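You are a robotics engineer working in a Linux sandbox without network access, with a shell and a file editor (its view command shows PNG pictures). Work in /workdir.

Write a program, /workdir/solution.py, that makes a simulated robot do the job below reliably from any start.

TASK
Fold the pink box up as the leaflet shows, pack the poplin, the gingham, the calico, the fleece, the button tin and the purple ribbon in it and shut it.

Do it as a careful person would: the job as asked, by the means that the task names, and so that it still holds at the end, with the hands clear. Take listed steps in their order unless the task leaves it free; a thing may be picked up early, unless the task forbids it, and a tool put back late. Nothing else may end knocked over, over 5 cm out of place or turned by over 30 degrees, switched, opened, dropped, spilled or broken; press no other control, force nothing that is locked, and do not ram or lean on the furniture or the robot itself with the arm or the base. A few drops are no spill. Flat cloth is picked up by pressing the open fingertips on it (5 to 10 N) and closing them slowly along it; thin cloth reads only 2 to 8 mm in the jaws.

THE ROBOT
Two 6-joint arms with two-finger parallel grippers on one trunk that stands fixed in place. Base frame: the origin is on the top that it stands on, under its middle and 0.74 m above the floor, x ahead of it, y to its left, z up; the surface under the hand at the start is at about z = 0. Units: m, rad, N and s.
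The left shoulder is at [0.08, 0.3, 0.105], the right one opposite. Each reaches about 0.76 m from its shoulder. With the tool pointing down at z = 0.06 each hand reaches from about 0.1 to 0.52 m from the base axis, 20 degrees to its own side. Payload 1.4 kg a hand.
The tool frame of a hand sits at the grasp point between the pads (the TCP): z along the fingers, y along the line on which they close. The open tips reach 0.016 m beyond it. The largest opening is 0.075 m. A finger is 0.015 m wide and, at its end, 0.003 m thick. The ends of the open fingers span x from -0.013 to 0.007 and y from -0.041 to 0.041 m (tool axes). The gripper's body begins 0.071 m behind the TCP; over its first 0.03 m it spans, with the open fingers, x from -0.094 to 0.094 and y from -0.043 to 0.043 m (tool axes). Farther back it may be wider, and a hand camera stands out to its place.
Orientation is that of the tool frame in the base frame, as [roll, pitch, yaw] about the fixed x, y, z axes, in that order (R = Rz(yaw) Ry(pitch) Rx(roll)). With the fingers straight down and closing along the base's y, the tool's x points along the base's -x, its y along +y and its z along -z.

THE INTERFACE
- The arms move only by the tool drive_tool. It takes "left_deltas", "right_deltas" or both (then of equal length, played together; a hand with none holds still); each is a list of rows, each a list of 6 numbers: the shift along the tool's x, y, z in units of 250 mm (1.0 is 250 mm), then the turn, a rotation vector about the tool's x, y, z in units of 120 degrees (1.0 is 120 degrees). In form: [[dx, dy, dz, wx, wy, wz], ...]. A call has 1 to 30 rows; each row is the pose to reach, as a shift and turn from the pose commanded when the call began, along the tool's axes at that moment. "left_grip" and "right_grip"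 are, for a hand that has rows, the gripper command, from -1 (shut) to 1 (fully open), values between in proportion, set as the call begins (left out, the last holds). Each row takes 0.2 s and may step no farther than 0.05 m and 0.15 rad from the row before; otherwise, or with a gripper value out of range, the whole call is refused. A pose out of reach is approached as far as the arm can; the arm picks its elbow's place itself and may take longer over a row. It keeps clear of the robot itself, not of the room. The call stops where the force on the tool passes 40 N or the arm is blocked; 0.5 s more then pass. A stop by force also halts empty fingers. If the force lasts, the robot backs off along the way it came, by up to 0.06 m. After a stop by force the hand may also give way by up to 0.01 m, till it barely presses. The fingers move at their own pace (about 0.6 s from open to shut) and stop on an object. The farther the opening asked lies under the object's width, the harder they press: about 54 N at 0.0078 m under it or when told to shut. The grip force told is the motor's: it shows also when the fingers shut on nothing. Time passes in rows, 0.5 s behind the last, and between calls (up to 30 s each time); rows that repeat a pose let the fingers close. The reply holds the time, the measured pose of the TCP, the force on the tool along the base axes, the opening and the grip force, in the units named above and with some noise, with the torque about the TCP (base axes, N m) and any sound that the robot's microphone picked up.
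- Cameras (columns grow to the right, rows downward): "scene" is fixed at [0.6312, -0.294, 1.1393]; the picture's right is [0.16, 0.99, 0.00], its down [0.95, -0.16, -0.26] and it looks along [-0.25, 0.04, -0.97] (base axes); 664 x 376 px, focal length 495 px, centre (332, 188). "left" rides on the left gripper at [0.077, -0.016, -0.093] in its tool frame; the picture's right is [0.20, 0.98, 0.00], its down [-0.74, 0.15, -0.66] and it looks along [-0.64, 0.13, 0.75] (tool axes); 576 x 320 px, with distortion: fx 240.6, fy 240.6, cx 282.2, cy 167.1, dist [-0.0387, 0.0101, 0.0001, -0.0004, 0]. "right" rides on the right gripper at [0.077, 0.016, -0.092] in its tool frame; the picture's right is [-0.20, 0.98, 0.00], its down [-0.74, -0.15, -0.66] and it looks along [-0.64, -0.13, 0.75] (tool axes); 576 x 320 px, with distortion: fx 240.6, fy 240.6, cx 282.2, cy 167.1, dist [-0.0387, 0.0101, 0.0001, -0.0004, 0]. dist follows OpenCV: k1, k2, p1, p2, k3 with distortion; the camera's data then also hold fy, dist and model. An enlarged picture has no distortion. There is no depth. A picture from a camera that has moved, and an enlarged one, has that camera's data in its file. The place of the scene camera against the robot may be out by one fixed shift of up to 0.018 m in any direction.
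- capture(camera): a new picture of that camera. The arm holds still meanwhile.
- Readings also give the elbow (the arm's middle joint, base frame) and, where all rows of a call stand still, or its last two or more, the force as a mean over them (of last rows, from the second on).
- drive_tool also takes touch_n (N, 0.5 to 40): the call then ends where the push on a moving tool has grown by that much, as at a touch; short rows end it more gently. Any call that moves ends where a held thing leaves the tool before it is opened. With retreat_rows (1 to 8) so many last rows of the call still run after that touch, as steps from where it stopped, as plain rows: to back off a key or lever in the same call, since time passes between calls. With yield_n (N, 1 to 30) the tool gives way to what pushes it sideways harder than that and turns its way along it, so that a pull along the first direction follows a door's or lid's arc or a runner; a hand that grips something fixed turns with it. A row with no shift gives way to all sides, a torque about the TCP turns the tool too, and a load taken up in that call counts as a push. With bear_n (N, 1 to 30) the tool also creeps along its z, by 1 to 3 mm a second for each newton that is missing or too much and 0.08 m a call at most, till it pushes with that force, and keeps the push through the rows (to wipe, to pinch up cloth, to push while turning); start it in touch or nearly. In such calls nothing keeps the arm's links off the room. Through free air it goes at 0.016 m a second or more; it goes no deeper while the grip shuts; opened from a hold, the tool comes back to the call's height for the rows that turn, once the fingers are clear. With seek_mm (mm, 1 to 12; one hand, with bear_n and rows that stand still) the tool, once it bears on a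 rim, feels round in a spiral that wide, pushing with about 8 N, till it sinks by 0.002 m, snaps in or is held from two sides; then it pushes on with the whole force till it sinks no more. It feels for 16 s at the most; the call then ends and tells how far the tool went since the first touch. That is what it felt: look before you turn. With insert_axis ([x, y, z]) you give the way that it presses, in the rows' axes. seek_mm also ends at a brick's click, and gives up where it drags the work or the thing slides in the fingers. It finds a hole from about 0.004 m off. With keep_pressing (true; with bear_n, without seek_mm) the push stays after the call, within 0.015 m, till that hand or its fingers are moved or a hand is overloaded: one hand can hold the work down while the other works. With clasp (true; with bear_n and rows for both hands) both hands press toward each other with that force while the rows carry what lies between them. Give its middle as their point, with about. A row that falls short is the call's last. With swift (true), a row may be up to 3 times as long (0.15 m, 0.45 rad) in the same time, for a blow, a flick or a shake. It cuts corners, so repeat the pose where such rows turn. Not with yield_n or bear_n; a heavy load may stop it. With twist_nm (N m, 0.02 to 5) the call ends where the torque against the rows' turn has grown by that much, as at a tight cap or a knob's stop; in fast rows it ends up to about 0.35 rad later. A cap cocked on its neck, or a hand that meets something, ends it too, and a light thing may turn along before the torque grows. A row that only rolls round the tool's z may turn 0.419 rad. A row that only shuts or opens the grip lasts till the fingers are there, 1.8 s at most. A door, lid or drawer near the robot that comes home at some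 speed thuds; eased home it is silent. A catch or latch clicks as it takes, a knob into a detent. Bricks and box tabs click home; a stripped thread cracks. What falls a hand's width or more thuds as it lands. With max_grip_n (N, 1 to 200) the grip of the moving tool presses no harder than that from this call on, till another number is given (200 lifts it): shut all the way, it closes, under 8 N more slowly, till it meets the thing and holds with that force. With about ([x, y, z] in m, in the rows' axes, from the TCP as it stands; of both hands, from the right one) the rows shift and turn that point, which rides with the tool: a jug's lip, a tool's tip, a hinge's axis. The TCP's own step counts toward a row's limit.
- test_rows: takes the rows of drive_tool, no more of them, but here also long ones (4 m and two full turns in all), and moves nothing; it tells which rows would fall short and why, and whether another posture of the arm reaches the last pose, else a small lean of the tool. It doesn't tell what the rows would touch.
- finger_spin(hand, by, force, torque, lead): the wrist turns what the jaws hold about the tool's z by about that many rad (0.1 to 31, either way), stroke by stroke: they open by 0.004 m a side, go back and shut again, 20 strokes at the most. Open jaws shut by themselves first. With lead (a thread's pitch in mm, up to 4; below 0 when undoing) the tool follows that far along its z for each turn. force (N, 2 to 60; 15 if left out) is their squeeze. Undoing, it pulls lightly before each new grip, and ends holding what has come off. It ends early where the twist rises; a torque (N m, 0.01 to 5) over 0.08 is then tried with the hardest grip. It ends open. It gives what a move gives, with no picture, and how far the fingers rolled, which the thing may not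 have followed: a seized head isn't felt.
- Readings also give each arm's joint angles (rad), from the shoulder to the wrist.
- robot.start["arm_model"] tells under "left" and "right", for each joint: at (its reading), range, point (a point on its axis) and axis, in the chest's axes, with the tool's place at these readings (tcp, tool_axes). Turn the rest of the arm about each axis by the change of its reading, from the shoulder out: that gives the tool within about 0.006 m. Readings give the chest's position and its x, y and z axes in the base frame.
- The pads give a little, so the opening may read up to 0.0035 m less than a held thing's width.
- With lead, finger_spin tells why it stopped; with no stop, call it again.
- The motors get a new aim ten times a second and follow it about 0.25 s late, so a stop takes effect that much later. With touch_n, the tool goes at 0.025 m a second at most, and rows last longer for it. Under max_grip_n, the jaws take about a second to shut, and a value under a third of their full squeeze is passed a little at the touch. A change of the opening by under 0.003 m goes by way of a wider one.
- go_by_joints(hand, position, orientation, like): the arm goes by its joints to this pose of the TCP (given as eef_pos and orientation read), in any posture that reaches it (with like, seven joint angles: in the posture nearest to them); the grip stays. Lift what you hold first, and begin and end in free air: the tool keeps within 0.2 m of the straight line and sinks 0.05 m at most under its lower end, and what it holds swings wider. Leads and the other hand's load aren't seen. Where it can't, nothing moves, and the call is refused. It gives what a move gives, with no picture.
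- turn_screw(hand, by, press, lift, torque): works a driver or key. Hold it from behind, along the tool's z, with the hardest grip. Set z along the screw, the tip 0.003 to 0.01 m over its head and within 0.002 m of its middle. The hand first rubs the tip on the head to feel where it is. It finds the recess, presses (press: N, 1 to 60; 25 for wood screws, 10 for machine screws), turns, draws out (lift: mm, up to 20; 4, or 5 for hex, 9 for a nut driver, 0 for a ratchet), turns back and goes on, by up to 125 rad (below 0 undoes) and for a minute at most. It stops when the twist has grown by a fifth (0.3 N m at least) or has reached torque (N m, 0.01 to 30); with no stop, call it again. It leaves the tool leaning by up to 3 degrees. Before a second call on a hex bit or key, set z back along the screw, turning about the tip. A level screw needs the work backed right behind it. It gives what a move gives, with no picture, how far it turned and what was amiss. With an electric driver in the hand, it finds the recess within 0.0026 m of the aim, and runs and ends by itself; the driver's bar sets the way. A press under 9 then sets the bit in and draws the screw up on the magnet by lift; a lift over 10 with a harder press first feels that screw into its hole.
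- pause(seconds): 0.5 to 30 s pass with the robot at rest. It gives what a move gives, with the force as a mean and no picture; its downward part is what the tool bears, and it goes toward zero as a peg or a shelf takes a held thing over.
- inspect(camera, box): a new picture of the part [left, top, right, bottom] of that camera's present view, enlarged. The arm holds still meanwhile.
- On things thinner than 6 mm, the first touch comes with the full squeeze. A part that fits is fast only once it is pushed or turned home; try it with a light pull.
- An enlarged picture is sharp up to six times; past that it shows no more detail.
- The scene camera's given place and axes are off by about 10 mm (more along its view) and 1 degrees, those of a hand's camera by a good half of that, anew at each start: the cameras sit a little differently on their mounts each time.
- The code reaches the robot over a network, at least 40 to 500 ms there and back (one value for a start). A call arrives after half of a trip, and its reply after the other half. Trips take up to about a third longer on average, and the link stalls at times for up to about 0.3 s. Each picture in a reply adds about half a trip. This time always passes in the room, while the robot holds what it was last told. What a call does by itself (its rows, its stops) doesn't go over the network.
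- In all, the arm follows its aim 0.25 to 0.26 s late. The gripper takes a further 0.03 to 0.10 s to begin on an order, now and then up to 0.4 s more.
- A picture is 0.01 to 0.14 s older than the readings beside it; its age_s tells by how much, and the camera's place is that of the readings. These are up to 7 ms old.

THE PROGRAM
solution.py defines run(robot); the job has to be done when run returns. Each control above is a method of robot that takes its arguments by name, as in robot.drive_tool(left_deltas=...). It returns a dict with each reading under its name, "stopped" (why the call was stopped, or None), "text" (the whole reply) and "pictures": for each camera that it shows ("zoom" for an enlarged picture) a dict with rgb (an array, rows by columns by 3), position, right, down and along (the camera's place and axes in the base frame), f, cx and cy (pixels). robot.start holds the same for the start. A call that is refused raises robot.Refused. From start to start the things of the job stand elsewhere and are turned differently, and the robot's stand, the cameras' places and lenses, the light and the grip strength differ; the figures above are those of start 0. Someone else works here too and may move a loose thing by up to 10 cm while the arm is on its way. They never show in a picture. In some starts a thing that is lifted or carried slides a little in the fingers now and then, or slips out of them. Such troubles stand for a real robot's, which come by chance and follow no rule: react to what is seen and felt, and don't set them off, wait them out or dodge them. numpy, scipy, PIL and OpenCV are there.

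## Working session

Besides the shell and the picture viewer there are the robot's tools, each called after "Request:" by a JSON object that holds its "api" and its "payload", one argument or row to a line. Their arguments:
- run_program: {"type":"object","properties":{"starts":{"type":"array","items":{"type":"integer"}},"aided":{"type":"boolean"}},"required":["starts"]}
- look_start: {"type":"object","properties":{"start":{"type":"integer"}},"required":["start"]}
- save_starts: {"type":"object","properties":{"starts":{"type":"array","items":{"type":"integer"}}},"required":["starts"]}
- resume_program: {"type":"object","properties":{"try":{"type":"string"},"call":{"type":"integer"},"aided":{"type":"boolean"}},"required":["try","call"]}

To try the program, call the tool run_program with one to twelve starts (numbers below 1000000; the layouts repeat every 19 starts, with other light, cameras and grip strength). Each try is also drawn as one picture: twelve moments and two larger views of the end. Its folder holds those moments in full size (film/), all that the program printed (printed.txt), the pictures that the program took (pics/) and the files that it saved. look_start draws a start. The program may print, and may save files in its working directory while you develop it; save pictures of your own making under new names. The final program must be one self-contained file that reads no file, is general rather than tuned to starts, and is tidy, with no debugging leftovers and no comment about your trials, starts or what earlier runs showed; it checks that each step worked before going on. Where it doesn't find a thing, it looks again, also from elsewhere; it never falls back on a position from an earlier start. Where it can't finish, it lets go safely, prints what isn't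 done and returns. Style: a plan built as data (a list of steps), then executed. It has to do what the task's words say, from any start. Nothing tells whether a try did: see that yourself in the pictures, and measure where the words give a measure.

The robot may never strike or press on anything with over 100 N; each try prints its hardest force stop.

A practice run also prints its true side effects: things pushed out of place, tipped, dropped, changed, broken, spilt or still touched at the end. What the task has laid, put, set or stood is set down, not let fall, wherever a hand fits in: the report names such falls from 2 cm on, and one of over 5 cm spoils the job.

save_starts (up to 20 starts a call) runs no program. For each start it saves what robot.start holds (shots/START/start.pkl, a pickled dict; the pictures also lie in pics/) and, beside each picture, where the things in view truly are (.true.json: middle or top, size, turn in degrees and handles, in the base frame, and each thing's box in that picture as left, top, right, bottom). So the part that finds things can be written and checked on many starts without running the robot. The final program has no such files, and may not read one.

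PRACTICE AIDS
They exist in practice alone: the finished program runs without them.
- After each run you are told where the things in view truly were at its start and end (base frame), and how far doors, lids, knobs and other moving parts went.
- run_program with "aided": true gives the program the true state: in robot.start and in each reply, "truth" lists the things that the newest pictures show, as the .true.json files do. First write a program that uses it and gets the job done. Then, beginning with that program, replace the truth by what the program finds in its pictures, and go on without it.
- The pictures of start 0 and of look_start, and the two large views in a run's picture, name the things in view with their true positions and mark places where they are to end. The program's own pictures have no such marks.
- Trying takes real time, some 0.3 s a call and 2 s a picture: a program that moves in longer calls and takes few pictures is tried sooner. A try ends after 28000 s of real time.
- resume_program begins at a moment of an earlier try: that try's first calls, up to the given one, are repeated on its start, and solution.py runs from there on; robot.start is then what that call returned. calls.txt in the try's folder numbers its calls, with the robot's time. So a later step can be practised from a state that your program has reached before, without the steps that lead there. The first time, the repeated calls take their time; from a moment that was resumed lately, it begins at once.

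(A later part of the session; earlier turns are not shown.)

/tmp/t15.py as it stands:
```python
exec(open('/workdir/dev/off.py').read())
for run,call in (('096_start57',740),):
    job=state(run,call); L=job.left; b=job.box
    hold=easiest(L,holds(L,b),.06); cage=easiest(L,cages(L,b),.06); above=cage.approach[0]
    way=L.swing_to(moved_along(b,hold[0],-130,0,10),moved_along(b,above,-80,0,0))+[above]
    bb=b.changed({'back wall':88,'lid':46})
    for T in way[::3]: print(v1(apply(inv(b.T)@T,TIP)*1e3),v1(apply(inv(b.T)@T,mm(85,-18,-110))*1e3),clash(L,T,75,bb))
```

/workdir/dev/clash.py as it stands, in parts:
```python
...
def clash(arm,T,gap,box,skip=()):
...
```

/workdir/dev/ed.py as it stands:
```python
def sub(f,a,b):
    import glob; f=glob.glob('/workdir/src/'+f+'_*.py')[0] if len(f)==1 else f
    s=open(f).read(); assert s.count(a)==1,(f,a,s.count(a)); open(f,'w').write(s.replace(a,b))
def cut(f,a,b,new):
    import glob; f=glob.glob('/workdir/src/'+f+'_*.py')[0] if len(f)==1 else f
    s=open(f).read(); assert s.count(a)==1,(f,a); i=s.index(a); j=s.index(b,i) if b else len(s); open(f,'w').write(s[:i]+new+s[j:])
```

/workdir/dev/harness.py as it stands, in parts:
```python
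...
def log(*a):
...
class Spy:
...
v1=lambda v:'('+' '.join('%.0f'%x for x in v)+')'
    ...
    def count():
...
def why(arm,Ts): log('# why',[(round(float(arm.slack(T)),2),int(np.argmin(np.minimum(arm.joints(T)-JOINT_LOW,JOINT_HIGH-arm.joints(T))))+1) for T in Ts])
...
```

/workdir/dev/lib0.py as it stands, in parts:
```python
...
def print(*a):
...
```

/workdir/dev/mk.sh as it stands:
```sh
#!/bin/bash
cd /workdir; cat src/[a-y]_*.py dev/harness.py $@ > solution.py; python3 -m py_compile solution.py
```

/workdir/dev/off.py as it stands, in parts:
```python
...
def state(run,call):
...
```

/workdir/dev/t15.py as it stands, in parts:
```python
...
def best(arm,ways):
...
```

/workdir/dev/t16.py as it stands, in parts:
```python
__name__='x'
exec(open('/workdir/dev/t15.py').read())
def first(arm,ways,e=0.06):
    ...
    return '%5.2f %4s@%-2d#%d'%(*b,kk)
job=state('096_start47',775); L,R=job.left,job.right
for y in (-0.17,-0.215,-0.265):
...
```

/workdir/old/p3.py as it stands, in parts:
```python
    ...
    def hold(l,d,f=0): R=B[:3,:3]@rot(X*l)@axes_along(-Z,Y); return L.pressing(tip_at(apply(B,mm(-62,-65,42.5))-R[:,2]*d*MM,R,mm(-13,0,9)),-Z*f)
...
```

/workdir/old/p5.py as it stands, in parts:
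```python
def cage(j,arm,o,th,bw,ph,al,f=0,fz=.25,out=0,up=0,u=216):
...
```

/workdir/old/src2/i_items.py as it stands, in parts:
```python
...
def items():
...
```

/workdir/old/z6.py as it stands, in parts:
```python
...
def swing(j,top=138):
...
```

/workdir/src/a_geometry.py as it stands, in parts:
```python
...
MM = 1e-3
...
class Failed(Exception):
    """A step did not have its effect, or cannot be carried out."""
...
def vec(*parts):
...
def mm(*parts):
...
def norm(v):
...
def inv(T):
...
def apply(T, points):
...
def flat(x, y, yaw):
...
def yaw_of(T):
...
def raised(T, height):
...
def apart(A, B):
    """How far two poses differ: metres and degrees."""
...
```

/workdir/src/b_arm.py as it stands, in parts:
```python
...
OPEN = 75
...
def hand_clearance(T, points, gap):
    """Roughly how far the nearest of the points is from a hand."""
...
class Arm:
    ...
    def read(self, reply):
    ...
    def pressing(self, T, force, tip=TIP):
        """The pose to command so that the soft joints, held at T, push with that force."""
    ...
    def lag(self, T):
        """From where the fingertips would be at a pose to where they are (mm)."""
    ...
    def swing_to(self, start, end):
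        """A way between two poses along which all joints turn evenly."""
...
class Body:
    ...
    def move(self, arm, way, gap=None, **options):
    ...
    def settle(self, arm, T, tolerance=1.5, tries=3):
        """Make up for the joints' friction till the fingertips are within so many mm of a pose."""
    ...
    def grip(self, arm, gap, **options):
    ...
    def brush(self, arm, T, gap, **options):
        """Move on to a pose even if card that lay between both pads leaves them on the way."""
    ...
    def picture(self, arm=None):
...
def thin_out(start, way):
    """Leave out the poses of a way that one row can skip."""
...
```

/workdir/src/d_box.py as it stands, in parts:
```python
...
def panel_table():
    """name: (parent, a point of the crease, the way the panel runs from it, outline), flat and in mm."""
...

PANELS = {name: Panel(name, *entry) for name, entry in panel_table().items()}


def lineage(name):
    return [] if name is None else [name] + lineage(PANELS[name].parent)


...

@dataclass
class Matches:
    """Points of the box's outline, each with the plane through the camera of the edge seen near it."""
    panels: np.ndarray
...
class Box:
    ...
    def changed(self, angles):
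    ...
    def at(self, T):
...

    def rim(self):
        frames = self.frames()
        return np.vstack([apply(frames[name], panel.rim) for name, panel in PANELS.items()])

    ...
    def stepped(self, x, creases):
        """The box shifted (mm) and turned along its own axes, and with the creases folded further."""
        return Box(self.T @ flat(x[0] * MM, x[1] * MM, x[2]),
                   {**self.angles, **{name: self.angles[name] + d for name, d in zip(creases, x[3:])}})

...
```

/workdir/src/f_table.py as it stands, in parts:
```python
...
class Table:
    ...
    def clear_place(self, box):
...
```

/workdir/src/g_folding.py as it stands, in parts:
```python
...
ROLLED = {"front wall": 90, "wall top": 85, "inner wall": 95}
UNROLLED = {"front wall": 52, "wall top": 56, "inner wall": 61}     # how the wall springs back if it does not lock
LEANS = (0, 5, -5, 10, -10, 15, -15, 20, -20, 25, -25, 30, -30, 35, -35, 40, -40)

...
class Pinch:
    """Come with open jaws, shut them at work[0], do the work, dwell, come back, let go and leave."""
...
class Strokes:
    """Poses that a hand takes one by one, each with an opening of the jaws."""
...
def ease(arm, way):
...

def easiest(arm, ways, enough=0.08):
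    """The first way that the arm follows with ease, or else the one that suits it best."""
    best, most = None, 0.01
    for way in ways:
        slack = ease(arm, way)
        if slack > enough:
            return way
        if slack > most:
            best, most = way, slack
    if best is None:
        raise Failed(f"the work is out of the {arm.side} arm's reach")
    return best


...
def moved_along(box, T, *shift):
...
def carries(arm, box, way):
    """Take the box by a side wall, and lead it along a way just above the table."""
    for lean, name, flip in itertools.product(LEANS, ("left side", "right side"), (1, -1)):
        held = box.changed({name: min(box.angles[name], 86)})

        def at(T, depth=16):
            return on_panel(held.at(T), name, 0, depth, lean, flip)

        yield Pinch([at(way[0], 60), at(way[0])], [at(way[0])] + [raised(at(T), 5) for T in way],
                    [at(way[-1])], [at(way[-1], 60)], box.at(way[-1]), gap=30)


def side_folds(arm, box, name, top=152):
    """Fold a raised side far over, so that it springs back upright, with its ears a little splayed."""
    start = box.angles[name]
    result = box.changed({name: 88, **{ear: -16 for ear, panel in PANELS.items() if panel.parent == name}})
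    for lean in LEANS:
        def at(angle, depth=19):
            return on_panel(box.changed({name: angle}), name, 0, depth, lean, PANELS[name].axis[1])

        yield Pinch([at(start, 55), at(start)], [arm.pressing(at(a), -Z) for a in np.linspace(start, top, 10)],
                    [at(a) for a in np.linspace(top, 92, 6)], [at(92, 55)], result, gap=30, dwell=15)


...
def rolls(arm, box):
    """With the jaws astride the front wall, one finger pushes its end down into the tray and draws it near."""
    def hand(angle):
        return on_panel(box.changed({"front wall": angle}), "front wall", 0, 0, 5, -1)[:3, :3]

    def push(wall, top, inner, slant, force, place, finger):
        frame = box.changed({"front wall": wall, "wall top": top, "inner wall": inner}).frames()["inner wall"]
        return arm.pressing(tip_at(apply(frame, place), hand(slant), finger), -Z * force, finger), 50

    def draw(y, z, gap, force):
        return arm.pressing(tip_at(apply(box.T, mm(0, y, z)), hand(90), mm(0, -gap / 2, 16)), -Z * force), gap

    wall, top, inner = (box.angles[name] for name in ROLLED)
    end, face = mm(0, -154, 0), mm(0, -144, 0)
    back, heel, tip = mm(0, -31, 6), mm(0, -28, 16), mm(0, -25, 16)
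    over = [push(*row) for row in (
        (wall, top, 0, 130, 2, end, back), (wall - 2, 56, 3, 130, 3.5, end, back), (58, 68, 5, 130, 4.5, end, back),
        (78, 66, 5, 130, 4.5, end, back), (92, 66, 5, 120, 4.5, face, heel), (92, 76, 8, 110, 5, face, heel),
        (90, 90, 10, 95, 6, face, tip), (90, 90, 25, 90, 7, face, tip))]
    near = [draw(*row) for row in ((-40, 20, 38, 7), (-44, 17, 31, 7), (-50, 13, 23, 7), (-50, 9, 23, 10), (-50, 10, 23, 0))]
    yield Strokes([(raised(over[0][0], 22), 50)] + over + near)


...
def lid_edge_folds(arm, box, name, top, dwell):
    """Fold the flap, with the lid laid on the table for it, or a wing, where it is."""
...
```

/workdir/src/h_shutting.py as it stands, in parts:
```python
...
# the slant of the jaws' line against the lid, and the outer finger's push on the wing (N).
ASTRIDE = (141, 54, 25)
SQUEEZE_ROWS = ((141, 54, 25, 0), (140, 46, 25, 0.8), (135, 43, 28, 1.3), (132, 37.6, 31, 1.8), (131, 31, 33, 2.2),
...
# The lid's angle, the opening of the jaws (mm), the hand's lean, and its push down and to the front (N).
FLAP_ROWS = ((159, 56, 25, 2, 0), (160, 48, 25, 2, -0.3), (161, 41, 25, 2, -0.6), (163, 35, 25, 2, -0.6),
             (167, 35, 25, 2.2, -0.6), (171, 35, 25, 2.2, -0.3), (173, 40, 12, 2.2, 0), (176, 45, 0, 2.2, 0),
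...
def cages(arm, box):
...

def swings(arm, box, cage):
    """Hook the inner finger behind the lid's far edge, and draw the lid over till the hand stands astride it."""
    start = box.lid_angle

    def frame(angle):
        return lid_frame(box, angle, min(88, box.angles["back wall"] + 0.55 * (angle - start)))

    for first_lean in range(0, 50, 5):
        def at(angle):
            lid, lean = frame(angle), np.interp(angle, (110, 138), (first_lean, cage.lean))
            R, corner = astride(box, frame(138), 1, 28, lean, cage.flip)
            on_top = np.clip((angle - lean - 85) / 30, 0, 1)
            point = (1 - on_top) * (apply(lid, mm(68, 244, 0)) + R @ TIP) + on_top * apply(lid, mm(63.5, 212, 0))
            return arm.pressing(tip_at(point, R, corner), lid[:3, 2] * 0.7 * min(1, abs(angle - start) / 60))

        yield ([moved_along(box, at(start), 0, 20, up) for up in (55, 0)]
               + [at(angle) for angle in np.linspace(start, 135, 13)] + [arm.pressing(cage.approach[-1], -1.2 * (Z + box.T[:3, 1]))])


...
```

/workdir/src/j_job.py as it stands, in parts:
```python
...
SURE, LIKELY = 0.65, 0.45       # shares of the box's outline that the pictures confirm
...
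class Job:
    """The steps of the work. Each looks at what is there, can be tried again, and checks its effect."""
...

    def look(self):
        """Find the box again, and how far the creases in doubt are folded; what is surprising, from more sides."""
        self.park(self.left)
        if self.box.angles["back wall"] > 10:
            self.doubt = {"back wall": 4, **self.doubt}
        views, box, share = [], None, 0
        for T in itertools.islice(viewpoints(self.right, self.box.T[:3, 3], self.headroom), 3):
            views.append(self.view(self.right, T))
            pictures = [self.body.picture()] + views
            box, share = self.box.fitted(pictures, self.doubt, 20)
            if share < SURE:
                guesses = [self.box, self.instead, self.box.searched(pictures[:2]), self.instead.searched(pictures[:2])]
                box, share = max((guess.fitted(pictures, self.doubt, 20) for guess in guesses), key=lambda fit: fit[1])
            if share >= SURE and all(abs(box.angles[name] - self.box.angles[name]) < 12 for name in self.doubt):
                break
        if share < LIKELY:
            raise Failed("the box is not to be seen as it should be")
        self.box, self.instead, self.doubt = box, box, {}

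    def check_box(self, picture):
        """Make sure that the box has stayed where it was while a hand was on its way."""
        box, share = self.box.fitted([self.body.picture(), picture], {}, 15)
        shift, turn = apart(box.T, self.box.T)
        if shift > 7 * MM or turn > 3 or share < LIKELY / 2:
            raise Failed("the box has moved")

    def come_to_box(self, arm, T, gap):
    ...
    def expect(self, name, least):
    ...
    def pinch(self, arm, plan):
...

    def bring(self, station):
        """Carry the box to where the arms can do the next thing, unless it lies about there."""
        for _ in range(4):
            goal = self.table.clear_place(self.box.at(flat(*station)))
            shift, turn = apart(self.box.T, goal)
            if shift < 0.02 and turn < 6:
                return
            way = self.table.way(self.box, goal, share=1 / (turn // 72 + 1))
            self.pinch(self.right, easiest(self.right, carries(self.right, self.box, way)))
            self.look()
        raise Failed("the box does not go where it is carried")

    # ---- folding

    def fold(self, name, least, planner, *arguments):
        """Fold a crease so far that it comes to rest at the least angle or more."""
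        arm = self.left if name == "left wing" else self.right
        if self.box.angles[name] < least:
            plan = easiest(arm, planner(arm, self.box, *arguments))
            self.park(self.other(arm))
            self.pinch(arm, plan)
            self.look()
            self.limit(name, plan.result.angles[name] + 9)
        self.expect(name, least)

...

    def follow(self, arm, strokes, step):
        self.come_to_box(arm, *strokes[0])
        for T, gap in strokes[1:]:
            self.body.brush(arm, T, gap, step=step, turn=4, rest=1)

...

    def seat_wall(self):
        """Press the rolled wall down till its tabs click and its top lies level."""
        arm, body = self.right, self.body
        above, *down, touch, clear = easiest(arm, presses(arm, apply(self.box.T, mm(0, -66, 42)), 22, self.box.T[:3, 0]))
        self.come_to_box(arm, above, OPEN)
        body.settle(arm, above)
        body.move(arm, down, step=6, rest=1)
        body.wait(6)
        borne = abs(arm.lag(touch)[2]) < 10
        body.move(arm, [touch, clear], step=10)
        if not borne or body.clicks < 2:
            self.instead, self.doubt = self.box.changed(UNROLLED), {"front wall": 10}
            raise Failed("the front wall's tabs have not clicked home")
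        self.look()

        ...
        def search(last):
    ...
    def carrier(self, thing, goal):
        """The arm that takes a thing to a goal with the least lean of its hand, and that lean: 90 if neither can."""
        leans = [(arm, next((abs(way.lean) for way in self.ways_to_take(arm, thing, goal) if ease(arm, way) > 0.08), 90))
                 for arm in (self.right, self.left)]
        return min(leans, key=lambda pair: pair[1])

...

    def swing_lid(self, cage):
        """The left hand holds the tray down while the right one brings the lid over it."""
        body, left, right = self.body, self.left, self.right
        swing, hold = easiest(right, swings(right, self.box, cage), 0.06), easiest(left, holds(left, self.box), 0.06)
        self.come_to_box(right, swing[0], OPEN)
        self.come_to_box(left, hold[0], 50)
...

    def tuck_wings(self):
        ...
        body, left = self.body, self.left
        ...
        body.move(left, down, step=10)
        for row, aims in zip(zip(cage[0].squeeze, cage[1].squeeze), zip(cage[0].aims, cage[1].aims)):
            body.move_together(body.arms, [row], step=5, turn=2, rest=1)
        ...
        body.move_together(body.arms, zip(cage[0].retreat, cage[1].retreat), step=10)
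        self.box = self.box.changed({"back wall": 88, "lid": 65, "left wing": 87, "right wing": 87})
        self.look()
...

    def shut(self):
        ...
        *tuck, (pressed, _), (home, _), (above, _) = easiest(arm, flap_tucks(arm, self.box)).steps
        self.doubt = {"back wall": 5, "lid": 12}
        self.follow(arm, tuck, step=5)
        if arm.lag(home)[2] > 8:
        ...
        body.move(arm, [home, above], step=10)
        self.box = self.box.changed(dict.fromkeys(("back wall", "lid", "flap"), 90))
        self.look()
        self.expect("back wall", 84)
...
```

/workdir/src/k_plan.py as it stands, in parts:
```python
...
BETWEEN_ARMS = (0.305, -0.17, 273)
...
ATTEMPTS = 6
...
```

Request:
{"api": "resume_program", "payload": {
  "try": "096_start41",
  "call": 326,
  "aided": true
}}

```text
start 41: the program ran to its end; ended at 844 s after 62 calls; force stops 0; side effects: none; picture: runs/097_start41/film.png
truly, at the start (base frame, m): pink box middle [0.267, -0.255, 0.002], turned 95.0 degrees; poplin middle [0.402, 0.007, 0.016], turned -163.0 degrees; pink box inside top [0.265, -0.255, 0.003], turned 95.0 degrees; gingham middle [0.294, -0.019, 0.016], turned -168.0 degrees; calico middle [0.383, 0.083, 0.016], turned -169.0 degrees; fleece middle [0.274, 0.056, 0.016], turned -164.0 degrees; button tin middle [0.358, 0.157, 0.017], turned -166.0 degrees; purple ribbon middle [0.261, 0.132, 0.017], turned -166.0 degrees; pink box inner wall middle [0.403, -0.243, 0.002], turned to 0.0 degrees (shut 90.0, open 0.0); pink box wall top middle [0.381, -0.245, 0.002], turned to -0.0 degrees (shut 90.0, open 0.0); pink box front wall middle [0.358, -0.247, 0.002], turned to -0.0 degrees (shut 90.0, open 0.0); pink box left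 front ear middle [0.369, -0.368, 0.002], turned to 0.0 degrees (shut 90.0, open 0.0); pink box left side middle [0.277, -0.376, 0.002], turned to 0.0 degrees (shut 90.0, open 0.0); pink box right front ear middle [0.349, -0.127, 0.002], turned to 0.0 degrees (shut 90.0, open 0.0); pink box right side middle [0.256, -0.134, 0.002], turned to 0.0 degrees (shut 90.0, open 0.0); pink box back wall middle [0.176, -0.263, 0.002], turned to -0.0 degrees (shut 90.0, open 0.0)
truly, at the end (base frame, m): pink box middle [0.352, -0.391, 0.002], turned -173.0 degrees; poplin middle [0.402, 0.007, 0.016], turned -163.0 degrees; pink box inside top [0.352, -0.393, 0.003], turned -173.0 degrees; gingham middle [0.294, -0.019, 0.016], turned -168.0 degrees; calico middle [0.383, 0.083, 0.016], turned -169.0 degrees; fleece middle [0.274, 0.056, 0.016], turned -164.0 degrees; button tin middle [0.358, 0.157, 0.017], turned -166.0 degrees; purple ribbon middle [0.261, 0.132, 0.017], turned -166.0 degrees; pink box wall top middle [0.344, -0.323, 0.041], turned to 87.4 degrees (shut 90.0, open 0.0); pink box front wall middle [0.343, -0.32, 0.021], turned to 89.2 degrees (shut 90.0, open 0.0); pink box inner wall middle [0.344, -0.327, 0.022], turned to 91.5 degrees (shut 90.0, open 0.0); pink box right side middle [0.251, -0.404, 0.021], turned to 88.7 degrees (shut 90.0, open 0.0); pink box left side middle [0.453, -0.379, 0.021], turned to 88.7 degrees (shut 90.0, open 0.0); pink box right back ear middle [0.256, -0.494, 0.021], turned to -14.0 degrees (shut 90.0, open 0.0); pink box back wall middle [0.363, -0.482, 0.002], turned to -0.0 degrees (shut 90.0, open 0.0); pink box left back ear middle [0.469, -0.468, 0.021], turned to -13.6 degrees (shut 90.0, open 0.0)
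truly, parts that move: pink box inner wall turns from 90 (shut) to 0 (open) degrees: 0 at the start, 0 to 109.3 on the way, 91.5 at the end; pink box wall top turns from 90 (shut) to 0 (open) degrees: -0 at the start, -0 to 98.4 on the way, 87.4 at the end; pink box front wall turns from 90 (shut) to 0 (open) degrees: -0 at the start, -2.7 to 90.7 on the way, 89.2 at the end; pink box left front ear turns from 90 (shut) to 0 (open) degrees: 0 at the start, -28.1 to 151.8 on the way, 89.5 at the end; pink box left side turns from 90 (shut) to 0 (open) degrees: 0 at the start, 0 to 148.1 on the way, 88.7 at the end; pink box right front ear turns from 90 (shut) to 0 (open) degrees: 0 at the start, -28.6 to 151.3 on the way, 89.5 at the end; pink box right side turns from 90 (shut) to 0 (open) degrees: 0 at the start, 0 to 148.2 on the way, 88.7 at the end; pink box back wall turns from 90 (shut) to 0 (open) degrees: -0 at the start, -1.2 to 1 on the way, -0 at the end
```

```bash
cd /workdir; cat /tmp/t4.txt; cat runs/097*/log.txt | sed "s/ \(LS\|RS\|LBE\|RBE\)-\?[0-9]*//g" | tail -n +12 | cut -c1-150
```

```text
0 -0.18 l -58 l  0 g62 | l -58 l  0 g62 | r   0 l  0 g62 | r   0 l 20 g62 | r  58 l  0 g62 | r  58 l 10 g62 2.6s
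1 -0.22 r  58 l 10 g62 | r  58 l  0 g62 | r   0 l 10 g62 | r   0 l  0 g62 | r -58 l 10 g62 | r -58 l  0 g62 2.7s
2 -0.18 l -58 l  0 g62 | l -58 l  0 g62 | r   0 l 10 g62 | r   0 l  0 g62 | r  58 l  0 g62 | r  58 l 10 g62 2.9s
3 -0.18 r  58 l 10 g62 | r  58 l  0 g62 | r   0 l 20 g62 | r   0 l  0 g62 | l -58 l 10 g62 | r -58 l 10 g62 3.2s
4 -0.17 r  58 l  0 g62 | r  58 l 20 g62 | r   0 l 10 g62 | l   0 l-20 g62 | r -58 l 10 g62 | l -58 l 10 g62 3.0s
5 -0.17 r -58 l 10 g62 | l -58 l  0 g62 | r   0 l  0 g62 | r   0 l 10 g62 | r  58 l  0 g62 | r  58 l 10 g62 2.6s
6 -0.17 l -58 l  0 g62 | l -58 l 10 g62 | r   0 l 10 g62 | l   0 l-20 g62 | r  58 l  0 g62 | r  58 l 20 g62 2.9s
7 -0.17 l -58 l  0 g62 | l -58 l  0 g62 | NONE | l   0 l 40 g62 | r  58 l  0 g62 | r  58 l 10 g62 3.1s
8 -0.17 r  58 l  0 g62 | r  58 l 20 g62 | r   0 l 20 g62 | l   0 l-20 g62 | l -58 l 10 g62 | l -58 l 20 g62 3.4s
9 -0.28 r   0 l-20 g62 | r  58 l  0 g62 | r  58 l-20 g62 | r   0 l  0 g62 | r -58 l  0 g62 | r -58 l  0 g62 2.5s
10 -0.21 r  58 l 10 g62 | r  58 l  0 g62 | r   0 l 10 g62 | r   0 l  0 g62 | r -58 l  0 g62 | r -58 l  0 g62 2.1s
11 -0.21 r  58 l  0 g62 | r  58 l  0 g62 | r   0 l  0 g62 | r   0 l  0 g62 | r -58 l 20 g62 | r -58 l 20 g62 2.6s
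12 -0.27 r -58 l  0 g62 | r -58 l  0 g62 | r   0 l  0 g62 | r   0 l-10 g62 | r  58 l  0 g62 | r  58 l  0 g62 2.0s
13 -0.23 l -58 l 40 g62 | r -58 l 10 g62 | r   0 l  0 g62 | r   0 l 10 g62 | r  58 l  0 g62 | r  58 l 10 g62 2.1s
14 -0.17 l -58 l  0 g62 | r   0 l 10 g62 | l -58 l  0 g62 | r   0 l 10 g62 | r  58 l 40 g62 | r  58 l 20 g62 3.5s
15 -0.17 l -58 l  0 g62 | l -58 l  0 g62 | r   0 l  0 g62 | r   0 l  0 g62 | r  58 l  0 g62 | r  58 l 10 g62 2.5s
16 -0.17 r   0 l  0 g62 | r   0 l  0 g62 | l -58 l  0 g62 | l -58 l  0 g62 | r  58 l 30 g62 | r  58 l 30 g62 3.5s
17 -0.22 r  58 l 10 g62 | r  58 l  0 g62 | r   0 l 10 g62 | r   0 l  0 g62 | r -58 l 10 g62 | r -58 l  0 g62 2.3s
18 -0.17 r   0 l  0 g62 | l -58 l  0 g62 | r   0 l  0 g62 | l -58 l  0 g62 | r  58 l 10 g62 | r  58 l 20 g62 2.9s
   . 339 brush r tip (-0 -60 24) lag (-6 2 15) F (-0 -1 8) gap 38.0/0.0 T[352 -388 -173.0 0] LFE90 RFE91 FW91 WT98 IW21
STOP 340 stopped in row 2 (right hand): the held thing left the tool; the commanded pose is now the measured one
FAILED 340 move_together something has slipped from the jaws
   . 340 brush r tip (-1 -62 22) lag (0 0 0) F (-1 -0 4) gap 30.6/4.7 T[352 -387 -173.0 0] LFE90 RFE90 FW91 WT98 IW32
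   . 341 brush r tip (0 -60 18) lag (-6 2 11) F (-1 0 7) gap 31.4/1.1 T[352 -387 -173.0 0] LFE90 RFE90 FW91 WT98 IW34
   . 342 brush r tip (2 -64 11) lag (-5 1 8) F (-0 0 6) gap 23.4/3.5 T[351 -388 -173.0 0] LFE90 RFE90 FW91 WT98 IW55
   . 343 brush r tip (1 -63 9) lag (-8 3 14) F (-1 1 11) gap 23.8/5.4 T[351 -388 -173.0 0] LFE90 RFE90 FW91 WT98 IW55
   . 344 brush r tip (1 -63 10) lag (1 -1 0) F (0 0 2) gap 23.8/5.1 T[351 -388 -173.0 0] LFE90 RFE90 FW91 WT98 IW55
   . 345 brush r tip (1 -59 11) lag (-1 3 1) F (1 -0 2) gap 8.6/48.3 T[353 -399 -173.0 0] LFE90 RFE90 FW90 WT71 IW109
   . 346 grip r tip (1 -60 11) lag (-0 2 1) F (0 -0 0) gap 14.4/0.1 T[353 -399 -173.0 0] LFE90 RFE90 FW90 WT70 IW108
lean (-5 -0 -57)
   . 347 squeeze_wall r tip (1 -60 11) lag (0 1 -2) F (-1 -0 0) gap 14.4/0.0 T[353 -399 -173.0 0] LFE90 RFE90 FW90 WT70 IW108
   . 348 settle r tip (2 -60 11) lag (1 0 -2) F (-0 -1 -1) gap 14.4/0.1 T[353 -399 -173.0 0] LFE90 RFE90 FW90 WT70 IW108
   . 349 settle r tip (2 -60 12) lag (1 0 -1) F (1 1 -1) gap 14.4/0.0 T[353 -399 -173.0 0] LFE90 RFE90 FW90 WT70 IW108
   . 350 settle r tip (1 -60 13) lag (0 0 0) F (2 -1 -0) gap 14.4/0.1 T[353 -399 -173.0 0] LFE90 RFE90 FW90 WT70 IW108
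   . 351 brush r tip (1 -61 14) lag (0 -0 1) F (-1 -0 0) gap 8.6/49.9 T[353 -398 -173.0 0] LFE90 RFE90 FW90 WT71 IW109
   . 352 brush r tip (2 -61 12) lag (-8 3 14) F (0 -0 7) gap 8.6/50.0 T[353 -398 -173.0 0] LFE90 RFE90 FW90 WT71 IW109
   . 353 brush r tip (2 -61 11) lag (-18 8 26) F (-1 -0 17) gap 8.6/50.0 T[353 -398 -173.0 0] LFE90 RFE90 FW90 WT71 IW109
   . 354 brush r tip (2 -62 11) lag (-18 7 26) F (1 0 17) gap 8.7/30.9 T[353 -398 -173.0 0] LFE90 RFE90 FW90 WT72 IW108
   . 355 brush r tip (2 -62 11) lag (-18 7 26) F (-0 0 15) gap 9.1/16.5 T[353 -398 -173.0 0] LFE90 RFE90 FW90 WT78 IW103
NOTE 356 heard: click, click
   . 356 brush r tip (2 -62 9) lag (-18 7 25) F (-1 0 14) gap 9.3/11.3 T[353 -398 -173.0 0] LFE90 RFE90 FW90 WT80 IW100
   . 357 brush r tip (7 -62 1) lag (-12 7 16) F (-0 -0 10) gap 9.7/5.7 T[353 -397 -173.0 0] LFE90 RFE90 FW89 WT81 IW99
   . 358 grip r tip (7 -64 1) lag (-12 5 16) F (-0 -0 9) gap 13.7/0.2 T[353 -397 -173.0 0] LFE90 RFE90 FW89 WT81 IW99
   . 359 squeeze_wall r tip (7 -64 3) lag (-1 0 2) F (-0 -0 -0) gap 13.7/0.1 T[353 -396 -173.0 0] LFE90 RFE90 FW89 WT81 IW98
   . 360 squeeze_wall r tip (8 -64 13) lag (1 0 -0) F (0 -0 -1) gap 13.7/0.0 T[353 -396 -173.0 0] LFE90 RFE90 FW89 WT81 IW98
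   . 361 brush r tip (8 -64 13) lag (1 -0 0) F (-0 -0 -0) gap 8.7/49.7 T[353 -396 -173.0 0] LFE90 RFE90 FW90 WT81 IW99
   . 362 brush r tip (7 -64 12) lag (-5 3 13) F (1 -0 8) gap 8.6/49.9 T[353 -396 -173.0 0] LFE90 RFE90 FW90 WT81 IW99
   . 363 brush r tip (7 -64 11) lag (-12 6 26) F (-0 0 17) gap 8.6/50.1 T[353 -396 -173.0 0] LFE90 RFE90 FW90 WT81 IW99
   . 364 brush r tip (7 -64 11) lag (-12 6 26) F (-0 0 17) gap 8.9/31.2 T[353 -396 -173.0 0] LFE90 RFE90 FW90 WT81 IW99
   . 365 brush r tip (7 -64 11) lag (-12 6 26) F (-1 1 17) gap 9.1/17.0 T[353 -396 -173.0 0] LFE90 RFE90 FW90 WT81 IW99
   . 366 brush r tip (7 -64 6) lag (-12 6 21) F (-1 0 14) gap 9.1/10.7 T[353 -396 -173.0 0] LFE90 RFE90 FW90 WT82 IW99
   . 367 brush r tip (9 -66 1) lag (-10 4 16) F (-1 -0 10) gap 8.6/49.5 T[352 -394 -173.0 0] LFE90 RFE90 FW90 WT82 IW99
   . 368 grip r tip (10 -69 1) lag (-10 1 16) F (-1 -0 11) gap 14.4/0.1 T[352 -392 -173.0 0] LFE90 RFE90 FW89 WT82 IW98
   . 369 squeeze_wall r tip (9 -69 3) lag (-0 -0 2) F (-0 0 -0) gap 14.4/0.0 T[352 -391 -173.0 0] LFE90 RFE90 FW89 WT82 IW97
   . 370 grip r tip (9 -69 3) lag (-0 -0 2) F (0 -0 0) gap 22.4/0.2 T[352 -391 -173.0 0] LFE90 RFE90 FW89 WT82 IW97
   . 371 squeeze_wall r tip (10 -69 51) lag (1 -0 0) F (0 0 -0) gap 22.4/0.1 T[352 -391 -173.0 0] LFE90 RFE90 FW89 WT82 IW97
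 fit 375 0.85 d1/0.2 E[354 -398 -172.6] FW89 | T[352 -391 -173.0 0] LFE90 RFE90 FW89 WT82 IW97
  way presses right 1 0.38
  chk 379 0.81 d2/0.2 E[352 -398 -172.4] | T[352 -391 -173.0 0] FW89 WT82 IW97
   . 380 settle r tip (0 -69 71) lag (0 0 -1) F (2 -1 -0) gap 75.0/0.1 T[352 -391 -173.0 0] FW89 WT82 IW97
   . 381 seat_wall r tip (1 -67 39) lag (-25 -5 31) F (3 0 18) gap 74.9/0.1 T[352 -391 -173.0 0] FW89 WT86 IW93
   . 383 seat_wall r tip (-0 -69 70) lag (-0 0 -2) F (-1 0 -0) gap 75.0/0.0 T[352 -391 -173.0 0] FW89 WT87 IW92
 fit 387 0.84 d1/0.2 E[354 -397 -172.4] | T[352 -391 -173.0 0] FW89 WT87 IW92
== 10 roll the front wall in call 388 t 844.1
```

```bash
cd /workdir && cat > dev/t14.py <<'E'
import re,glob,sys
for r in sys.argv[2:]:
  for d in sorted(glob.glob(f'runs/{r}*')):
    s=open(d+'/log.txt').read()
    if '== 9 ' not in s: continue
    s=s[s.index('== 9 '):]; s=s[:s.index(' fit ')] if ' fit ' in s else s
    o=[]
    for l in s.split('\n'):
        if 'click' in l: o.append('CLICK%d'%l.count('click'))
        m=re.search(r'\. (\d+) (\w+) r tip \((\S+) (\S+) (\S+)\) lag \((\S+) (\S+) (\S+)\).*gap ([\d.]+)/([\d.]+).*FW(\d+) WT(\d+) IW(\d+)',l)
        if m: g=m.groups(); o.append('z%s+%s g%.0f/%.0f:%s,%s'%(g[4],g[7],float(g[8]),float(g[9]),g[11],g[12]))
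    a,b=map(int,sys.argv[1].split(':'))
    print(d[5:8],d[14:],' | '.join(o[a:b]))
E
python3 dev/t14.py 8:15 095 096
```

```text
095 38 z13+6 g29/2:98,48 | z9+7 g23/2:98,59 | z7+13 g24/4:98,59 | z9+-1 g24/4:98,59 | z9+0 g8/52:72,108 | z9+-0 g14/0:78,101 | z9+-0 g22/0:78,101
095 39 z21+15 g31/1:99,30 | z14+12 g22/6:98,55 | z14+0 g27/4:97,50 | z10+0 g24/4:88,69 | z2+9 g29/8:89,60 | z9+-1 g24/3:93,65 | z10+1 g8/47:73,108
095 41 z21+0 g31/4:98,32 | z18+11 g31/1:98,34 | z13+0 g27/2:97,50 | z12+9 g23/3:98,54 | z9+14 g24/5:98,55 | z10+0 g24/5:98,56 | z11+1 g9/38:72,108
095 42 z21+16 g32/4:98,27 | z21+0 g24/4:97,44 | z9+7 g24/2:93,63 | z1+8 g23/0:81,81 | z6+-4 g23/4:84,74 | z4+-2 g9/41:72,108 | z4+-2 g15/8:74,97
095 43 z20+14 g31/1:99,32 | z14+12 g26/3:98,49 | z11+18 g23/6:98,55 | z11+1 g23/5:98,55 | z12+1 g8/54:71,109 | z12+1 g14/0:70,108 | z12+1 g22/0:70,108
095 45 z16+0 g34/6:96,37 | z16+10 g31/2:98,39 | z15+0 g27/4:97,49 | z12+10 g23/2:98,55 | z9+16 g24/5:98,56 | z10+-0 g24/5:98,56 | z11+1 g8/50:71,109
095 47 z19+14 g32/2:98,33 | z18+0 g23/4:96,51 | z15+13 g24/2:98,53 | z8+15 g24/4:98,58 | z9+-1 g24/4:98,58 | z9+0 g8/56:72,108 | z9+0 g14/0:78,101
095 51 z21+14 g32/2:98,31 | z17+0 g23/4:98,52 | z14+11 g23/4:98,54 | z10+15 g23/4:98,56 | z11+1 g23/5:98,56 | z11+1 g9/46:73,107 | z11+-0 g14/0:78,101
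095 52 z22+15 g31/0:98,29 | z15+12 g23/4:98,51 | z13+0 g23/4:98,55 | z13+0 g23/4:98,55 | z13+0 g23/4:98,55 | z12+2 g23/4:98,56 | z12+1 g8/47:70,110
095 54 z21+0 g34/3:97,30 | z19+13 g31/2:98,34 | z11+9 g24/12:98,56 | z3+10 g24/7:97,60 | z5+-5 g24/6:97,60 | z4+-2 g8/59:72,108 | z3+-2 g14/0:78,101
096 41 z20+13 g30/4:98,33 | z16+13 g23/3:98,49 | z10+15 g24/4:98,55 | z11+1 g24/5:98,55 | z13+3 g9/48:71,109 | z12+1 g15/6:74,95 | z12+0 g14/23:73,98
096 42 z21+16 g31/0:93,38 | z17+15 g22/3:93,58 | z6+12 g23/16:96,60 | z6+0 g23/3:85,74 | z9+-1 g23/3:85,73 | z8+-1 g9/47:72,108 | z10+0 g14/9:74,97
096 43 z19+14 g31/2:99,33 | z14+13 g26/2:98,48 | z11+19 g23/6:98,55 | z13+3 g23/5:98,55 | z16+3 g8/57:72,108 | z14+2 g14/0:70,107 | z14+-0 g10/6:70,108
096 47 z18+13 g31/2:98,38 | z14+0 g26/2:97,51 | z12+11 g23/2:98,57 | z9+16 g23/4:98,58 | z10+0 g23/4:98,59 | z10+-0 g8/58:72,109 | z10+-0 g14/0:78,101
096 48 z22+16 g31/0:98,29 | z17+0 g26/2:97,46 | z11+9 g23/8:98,56 | z9+15 g24/4:98,56 | z10+-0 g24/4:98,56 | z10+0 g8/36:73,107 | z8+-1 g14/0:78,101
096 49 z22+16 g32/7:98,30 | z20+0 g26/2:97,45 | z14+12 g21/8:98,58 | z8+14 g24/4:98,58 | z9+-1 g24/4:98,58 | z9+0 g9/48:73,108 | z8+-0 g14/0:78,101
096 53 z21+14 g31/0:99,30 | z16+13 g26/4:98,46 | z14+0 g23/5:98,55 | z11+17 g23/4:98,55 | z12+2 g23/5:98,55 | z14+2 g8/57:71,109 | z13+2 g14/0:70,108
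096 55 z20+14 g32/2:98,31 | z20+0 g23/4:97,50 | z19+0 g23/4:97,51 | z19+0 g23/4:97,51 | z18+0 g23/4:97,52 | z17+0 g23/4:97,53 | z16+0 g23/4:97,53
096 56 z29+24 g32/9:88,25 | z17+16 g22/4:98,51 | z15+0 g26/4:97,49 | z4+11 g24/18:97,60 | z6+-4 g24/11:97,60 | z5+-1 g8/51:73,108 | z5+-1 g14/0:77,101
096 57 z19+12 g32/3:98,34 | z17+0 g21/5:98,54 | z10+7 g23/12:97,59 | z2+7 g24/10:97,60 | z6+-4 g24/8:97,60 | z5+-1 g8/54:72,108 | z5+-1 g14/0:77,101
096 92 z21+0 g33/4:97,33 | z12+6 g29/4:98,46 | z13+0 g26/2:97,52 | z10+9 g22/15:97,60 | z3+10 g23/0:87,72 | z5+-5 g23/2:87,72 | z4+-1 g8/59:72,109
```

```bash
cd /workdir && cat > /tmp/e.py <<'E'
exec(open('/workdir/dev/ed.py').read())
# ---- roll
cut('g','''    over = [push(*row) for row in (''','''    yield Strokes([(raised(over[0][0], 22), 50)]''','''    first = ((wall, top, 0, 130, 2, end, back), (wall - 2, 56, 3, 130, 3.5, end, back), (58, 68, 5, 130, 4.5, end, back),
             (78, 66, 5, 130, 4.5, end, back), (92, 66, 5, 120, 4.5, face, heel), (92, 76, 8, 110, 5, face, heel),
             (90, 90, 10, 95, 6, face, tip), (90, 90, 25, 90, 7, face, tip))
    again = ((wall, top, inner, 120, 3, near_end, heel), (60, 58, 61, 120, 6, near_end, heel), (76, 60, 58, 115, 7, near_end, heel),
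             (92, 62, 52, 105, 7, near_end, tip), (92, 80, 38, 90, 7, near_end, tip))
    over = [push(*row) for row in (first if inner < 30 else again)]
    near = [draw(*row) for row in ((-40, 20, 38, 7), (-44, 17, 31, 7), (-50, 13, 23, 7), (-50, 10, 23, 0))]
''')
sub('g','end, face = mm(0, -154, 0), mm(0, -144, 0)','end, near_end, face = mm(0, -154, 0), mm(0, -147, 0), mm(0, -144, 0)')
cut('j','    def follow(','    def seat_wall','''    def follow(self, arm, strokes, step, most_lag=np.inf):
        self.come_to_box(arm, *strokes[0])
        for T, gap in strokes[1:]:
            self.body.brush(arm, T, gap, step=step, turn=4, rest=1)
            if norm(arm.lag(T)) > most_lag:
                raise Failed("the hand is stuck on the card")

    def roll(self):
        """Roll the front wall over the ears, and lock its tabs in their slots."""
        arm = self.right
        rolled = {**ROLLED, **dict.fromkeys(("left side", "right side", "left front ear", "right front ear"), 90)}
        strokes, = self.plan((arm, rolls if self.box.angles["front wall"] < 78 else straddles))
        self.follow(arm, strokes.steps, step=8)
        self.box = self.box.changed(rolled)
        self.instead, self.doubt = self.box.changed(UNROLLED), {"front wall": 10}
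        self.squeeze_wall(strokes.steps[-1][0])
        self.look()
        self.expect("front wall", 78)
        self.seat_wall()

    def squeeze_wall(self, T):
        """A hard squeeze brings the tabs over their slots; as it eases, the pads slide down and draw the tabs in."""
        arm, body = self.right, self.body
        for force in (10, 13, 16):
            if arm.lag(T)[2] > 2.5:
                body.brush(arm, arm.pressing(T, -Z * force), 23, step=8, rest=1)
        for _ in range(4):
            body.brush(arm, T, None, step=8, rest=2)
            body.brush(arm, T, 0, rest=8)
            for gap in (0, 7, 8, 9):
                body.brush(arm, arm.pressing(T, -Z * 20), gap, step=6, rest=6)
                thickness = arm.gap
                if body.clicks >= 2:
                    break
            body.brush(arm, arm.now, None, step=12, rest=1)
            body.brush(arm, arm.goal, 14, rest=5)
            if arm.squeeze < 1.2 and body.clicks >= 2:
                break
        body.grip(arm, 22 if arm.squeeze < 1.2 else OPEN)
        body.move(arm, [raised(T, 50)], step=15)
        if not 6 < thickness < 12:
            raise Failed("the front wall does not lie round the ears")

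''')
# ---- reach
cut('j','    def bring(','    # ---- folding','''    def carry(self, goal):
        way = self.table.way(self.box, goal, share=1 / (apart(self.box.T, goal)[1] // 72 + 1))
        self.pinch(self.right, easiest(self.right, carries(self.right, self.box, way)))
        self.look()

    def bring(self, station):
        """Carry the box to where the arms can do the next thing, unless it lies about there."""
        for _ in range(4):
            goal = self.table.clear_place(self.box.at(flat(*station)))
            if (apart(self.box.T, goal) < vec(0.02, 6)).all():
                return
            self.carry(goal)
        raise Failed("the box does not go where it is carried")

    def plan(self, *works):
        """The easiest way for each work: an arm, a planner and its arguments. If need be, the box is carried within reach."""
        def ways(T):
            return [easiest(arm, planner(arm, self.box.at(T), *arguments)) for arm, planner, *arguments in works]

        def suits(T, least):
            with contextlib.suppress(Failed):
                return all(ease(work[0], way) > least for work, way in zip(works, ways(T)))

        if self.box.angles["right side"] > 45 and not suits(self.box.T, 0.03):
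            steps = sorted(itertools.product((0, 1, -1), (0, 1, -1), (0, 1, -1, 2, -2)), key=norm)
            places = (self.table.clear_place(self.box.at(self.box.T @ flat(*vec(*step) * (0.03, 0.03, 6)))) for step in steps)
            for goal in itertools.islice((T for T in places if suits(T, EASY)), 1):
                self.carry(goal)
        return ways(self.box.T)

''')
sub('j','''            plan = easiest(arm, planner(arm, self.box, *arguments))
''','''            plan, = self.plan((arm, planner, *arguments))
''')
sub('j','if ease(arm, way) > 0.08), 90))','if ease(arm, way) > EASY), 90))')
sub('g','def easiest(arm, ways, enough=0.08):','def easiest(arm, ways):')
sub('g','if slack > enough:','if slack > EASY:')
sub('g','''LEANS = (0,''','''EASY = 0.08                                                         # rad between a joint and its end
LEANS = (0,''')
cut('g','''        yield Pinch([at(way[0], 60), at(way[0])], [at(way[0])] + [raised''','def side_folds','''        if min(hand_clearance(at(way[0], depth), lid, gap) for depth in (16, 38, 60)) > 0:
            yield Pinch([at(way[0], 60), at(way[0])], [at(way[0])] + [raised(at(T), 5) for T in way],
                        [at(way[-1])], [at(way[-1], 60)], box.at(way[-1]), gap=gap)


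''')
sub('g','''just above the table."""
''','''just above the table."""
    lid, gap = box.rim(["lid", "flap", *WINGS]), 30 if box.angles["back wall"] < 10 else 24
''')
sub('d','''    def rim(self):
        frames = self.frames()
        return np.vstack([apply(frames[name], panel.rim) for name, panel in PANELS.items()])''','''    def rim(self, names=PANELS):
        frames = self.frames()
        return np.vstack([apply(frames[name], PANELS[name].rim) for name in names])''')
sub('d','''

def lineage(''','''WINGS = ("right wing", "left wing")


def lineage(''')
sub('d','''for name, entry in panel_table().items()}
''','''for name, entry in panel_table().items()}
''')
sub('d','{name: self.angles[name] + d for name, d in zip(creases, x[3:])}','{name: min(self.angles[name] + d, 105) for name, d in zip(creases, x[3:])}')
# ---- lid
sub('h','ASTRIDE = (141, 54, 25)','ASTRIDE = (143, 54, 25)')
cut('h','FLAP_ROWS = ','''

@dataclass''','''FLAP_ROWS = ((158, 56, 12, 2, 0), (161, 45, 15, 2, -0.3), (163, 39, 19, 2, -0.6), (165, 33, 23, 2, -0.6),
             (168, 33, 25, 2.2, -0.6), (171, 33, 25, 2.2, -0.3), (173, 39, 12, 2.2, 0), (176, 45, 0, 2.2, 0),
             (180, 45, -3, 2.5, 0))
TUCKED = {"back wall": 88, "lid": 65, "left wing": 87, "right wing": 87}
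SPRUNG_OPEN = {"back wall": 50, "lid": 28, "left wing": 50, "right wing": 50}
''')
sub('h','def swings(arm, box, cage):','def swings(arm, box):')
sub('h','''    start = box.lid_angle
''','''    start, cage = box.lid_angle, easiest(arm, cages(arm, box))
''')
sub('h','''               + [at(angle) for angle in np.linspace(start, 135, 13)] + [arm.pressing(cage.approach[-1], -1.2 * (Z + box.T[:3, 1]))])''',
'''               + [at(angle) for angle in np.linspace(start, 135, 13)]
               + [arm.pressing(cage.approach[-1], -2 * Z - 0.8 * box.T[:3, 1])])''')
cut('j','    def swing_lid(','        for row, aims in','''    def swing_lid(self, swing, hold, astride):
        """The left hand holds the tray down while the right one brings the lid over it."""
        body, left, right = self.body, self.left, self.right
        self.come_to_box(right, swing[0], OPEN)
        self.come_to_box(left, hold[0], 50)
        body.move(left, hold[1:], step=12, rest=1)
        self.box = self.box.changed({"back wall": 88, "lid": 53})
        self.instead, self.doubt = self.box.changed(SPRUNG_OPEN), {"back wall": 12, "lid": 20, **dict.fromkeys(WINGS, 15)}
        body.move(right, swing[1:], step=12, rest=1)
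        body.settle(right, astride, 2.5)
        body.move(left, [hold[1], hold[0], moved_along(self.box, hold[0], -130, 0, 10)], step=25)

    def tuck_wings(self):
        """With the jaws astride the lid's side edges, the hands press the wings in and lower the lid."""
        body, left, right = self.body, self.left, self.right
        if self.box.lid_angle > 135:
            return
        self.box = self.instead = self.box.changed(dict.fromkeys(WINGS, 50))
        self.doubt = {"back wall": 8, "lid": 3, **dict.fromkeys(WINGS, 12)}
        self.look()
        for name in WINGS:
            self.fold(name, 35, lid_edge_folds, name, 97, 1)
        *cage, swing, hold = self.plan((left, cages), (right, cages), (right, swings), (left, holds))
        self.swing_lid(swing, hold, cage[1].approach[-1])
        above, *down = cage[0].approach
        way = thin_out(left.goal, left.swing_to(left.goal, moved_along(self.box, above, -80, 0, 0)))
        body.move(left, way + [above], gap=OPEN, step=30)
        self.check_box(body.picture(left), 2)
        body.settle(left, above)
        body.move(left, down, step=10)
''')
sub('j','''self.box.changed({"back wall": 88, "lid": 65, "left wing": 87, "right wing": 87})''','self.box.changed(TUCKED)')
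sub('j','''        self.doubt = {"back wall": 5, "lid": 12}
        self.follow(arm, tuck, step=5)''','''        self.instead, self.doubt = self.box.changed(SPRUNG_OPEN), {"back wall": 5, "lid": 12}
        self.follow(arm, tuck, step=5, most_lag=25)''')
sub('j','''"flap"), 90))
        self.look()''','''"flap"), 90))
        self.look(SURE)''')
sub('j','def look(self):','def look(self, least=LIKELY):')
sub('j','''        if share < LIKELY:
            raise Failed("the box is not''','''        if share < least:
            raise Failed("the box is not''')
sub('j','def check_box(self, picture):','def check_box(self, picture, leeway=1):')
sub('j','''        shift, turn = apart(box.T, self.box.T)
        if shift > 7 * MM or turn > 3 or share < LIKELY / 2:''','''        if (apart(box.T, self.box.T) > vec(7 * MM, 3) * leeway).any() or share < LIKELY / 2:''')
E
python3 /tmp/e.py && grep -n "WINGS = " -B2 -A3 src/d_box.py; cat > dev/x.py <<'E'
LAST=10; ATTEMPTS=2
_sq=Job.squeeze_wall
def squeeze_wall(self,T):
    Job.squeeze_wall=_sq
    arm, body = self.right, self.body
    body.brush(arm, raised(T,5), 10.5, rest=10); body.grip(arm, 14); body.grip(arm,OPEN)
    body.move(arm, [raised(T, 50)], step=15)
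Job.squeeze_wall = squeeze_wall
E
dev/mk.sh dev/x.py; cat > dev/t17.py <<'E'
__name__='x'
exec(open('/workdir/dev/t15.py').read())
job=state('096_start41',326); arm=job.right
b=job.box.changed(UNROLLED)
for w in rolls(arm,b):
    print(why(arm,list(w)))
    for T,g in w.steps: print(v1(apply(inv(b.T)@T,mm(0,-g/2,16))*1e3),v1(apply(inv(b.T)@T,mm(0,g/2,16))*1e3),clash(arm,T,g,b))
def carry(self,goal):
    way = self.table.way(self.box, goal); w=easiest(self.right, carries(self.right, self.box, way))
    print('carry',v1(goal[:2,3]*1e3),yaw_of(goal),clash(self.right,w.approach[1],w.gap,self.box,('left side','right side'))); self.box=self.box.at(goal)
Job.carry=carry
job=state('096_start43',382); job.box=job.box.at(flat(.38,-.255,150.3)); t=time.time(); job.plan((job.right,ear_folds,'right back ear')); print(time.time()-t)
job=state('096_start47',775); L,R=job.left,job.right
T0=job.box.T
for ang in ({},SPRUNG_OPEN,{'back wall':55,'lid':50}):
  for T in (T0,flat(.305,-.17,273),flat(.25,-.15,240)):
    job.box=job.box.at(T).changed(ang); t=time.time()
    try:
        job.bring(BETWEEN_ARMS) if T is not T0 and T[0,3]<.3 else 0
        job.plan((L,cages),(R,cages),(R,swings),(L,holds)); print(time.time()-t,[best(a,lid_edge_folds(a,job.box.changed({n:22}),n,97,1)) for a,n in zip((R,L),WINGS)])
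    except Failed as e: print(e)
E
python3 dev/t17.py
```

```text
53-
54-PANELS = {name: Panel(name, *entry) for name, entry in panel_table().items()}
55:WINGS = ("right wing", "left wing")
56-
57-
58-def lineage(name):
(0.28, 'J4', 0)
(0 -65 64) (-0 -108 88) [(11, 'IW', 'finger'), (32, 'WT', 'finger')]
(0 -65 42) (-0 -108 66) [(-3, 'IW', 'finger'), (21, 'FW', 'finger')]
(0 -56 34) (-0 -100 58) [(6, 'IW', 'finger'), (13, 'WT', 'finger')]
(1 -46 28) (1 -92 48) [(5, 'IW', 'finger'), (7, 'WT', 'finger')]
(4 -37 21) (3 -86 34) [(-2, 'IW', 'finger'), (3, 'FW', 'finger')]
(7 -43 16) (7 -93 18) [(-3, 'FW', 'finger'), (-3, 'IW', 'finger')]
(6 -43 9) (6 -81 10) [(-5, 'IW', 'finger'), (-3, 'FW', 'finger')]
(6 -47 6) (6 -78 7) [(-4, 'IW', 'finger'), (-3, 'FW', 'finger')]
(6 -53 3) (6 -76 3) [(-6, 'IW', 'finger'), (-3, 'FW', 'finger')]
(0 -50 10) (0 -73 10) [(-5, 'IW', 'finger'), (0, 'FW', 'finger')]
carry (380 -250) 156.3 [(14, 'floor', 'finger'), (16, 'table', '')]
0.973074197769165
carry (281 -267) -92.27915080859094 [(14, 'floor', 'finger'), (16, 'table', '')]
1.1131408214569092 [' 0.13 J5@0#18', ' 0.33 J4@0#27']
0.2997267246246338 [' 0.30 J4@0#2', ' 0.22 J3@12#3']
carry (305 -255) -87.0 [(14, 'floor', 'finger'), (16, 'table', '')]
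0.6719720363616943 [' 0.14 J4@0#14', ' 0.31 J4@0#27']
carry (281 -267) -92.27915080859094 [(3, 'LW', 'finger'), (12, 'floor', 'finger')]
1.0664732456207275 [' 0.03 J4@0#32', ' 0.24 J5@12#1']
0.3244953155517578 [' 0.17 J5@0#4', ' 0.24 J5@12#1']
carry (305 -255) -87.0 [(3, 'LW', 'finger'), (12, 'floor', 'finger')]
0.6624517440795898 ['-0.00 J4@0#32', ' 0.21 J5@12#1']
carry (281 -267) -92.27915080859094 [(2, 'FL', 'plate'), (4, 'LW', 'finger')]
1.1213343143463135 [' 0.08 J6@0#32', ' 0.18 J5@12#21']
0.2852287292480469 [' 0.22 J3@10#28', ' 0.18 J5@12#21']
carry (305 -255) -87.0 [(2, 'FL', 'plate'), (4, 'LW', 'finger')]
0.6843500137329102 [' 0.16 J6@0#32', ' 0.16 J5@12#21']
```

```bash
cd /workdir && sed -i 's/for depth in (16, 38, 60)) > 0:/for depth in (16, 38, 60)) > 5 * MM:/' src/g_folding.py && dev/mk.sh dev/x.py
```

```text
(no output)
```

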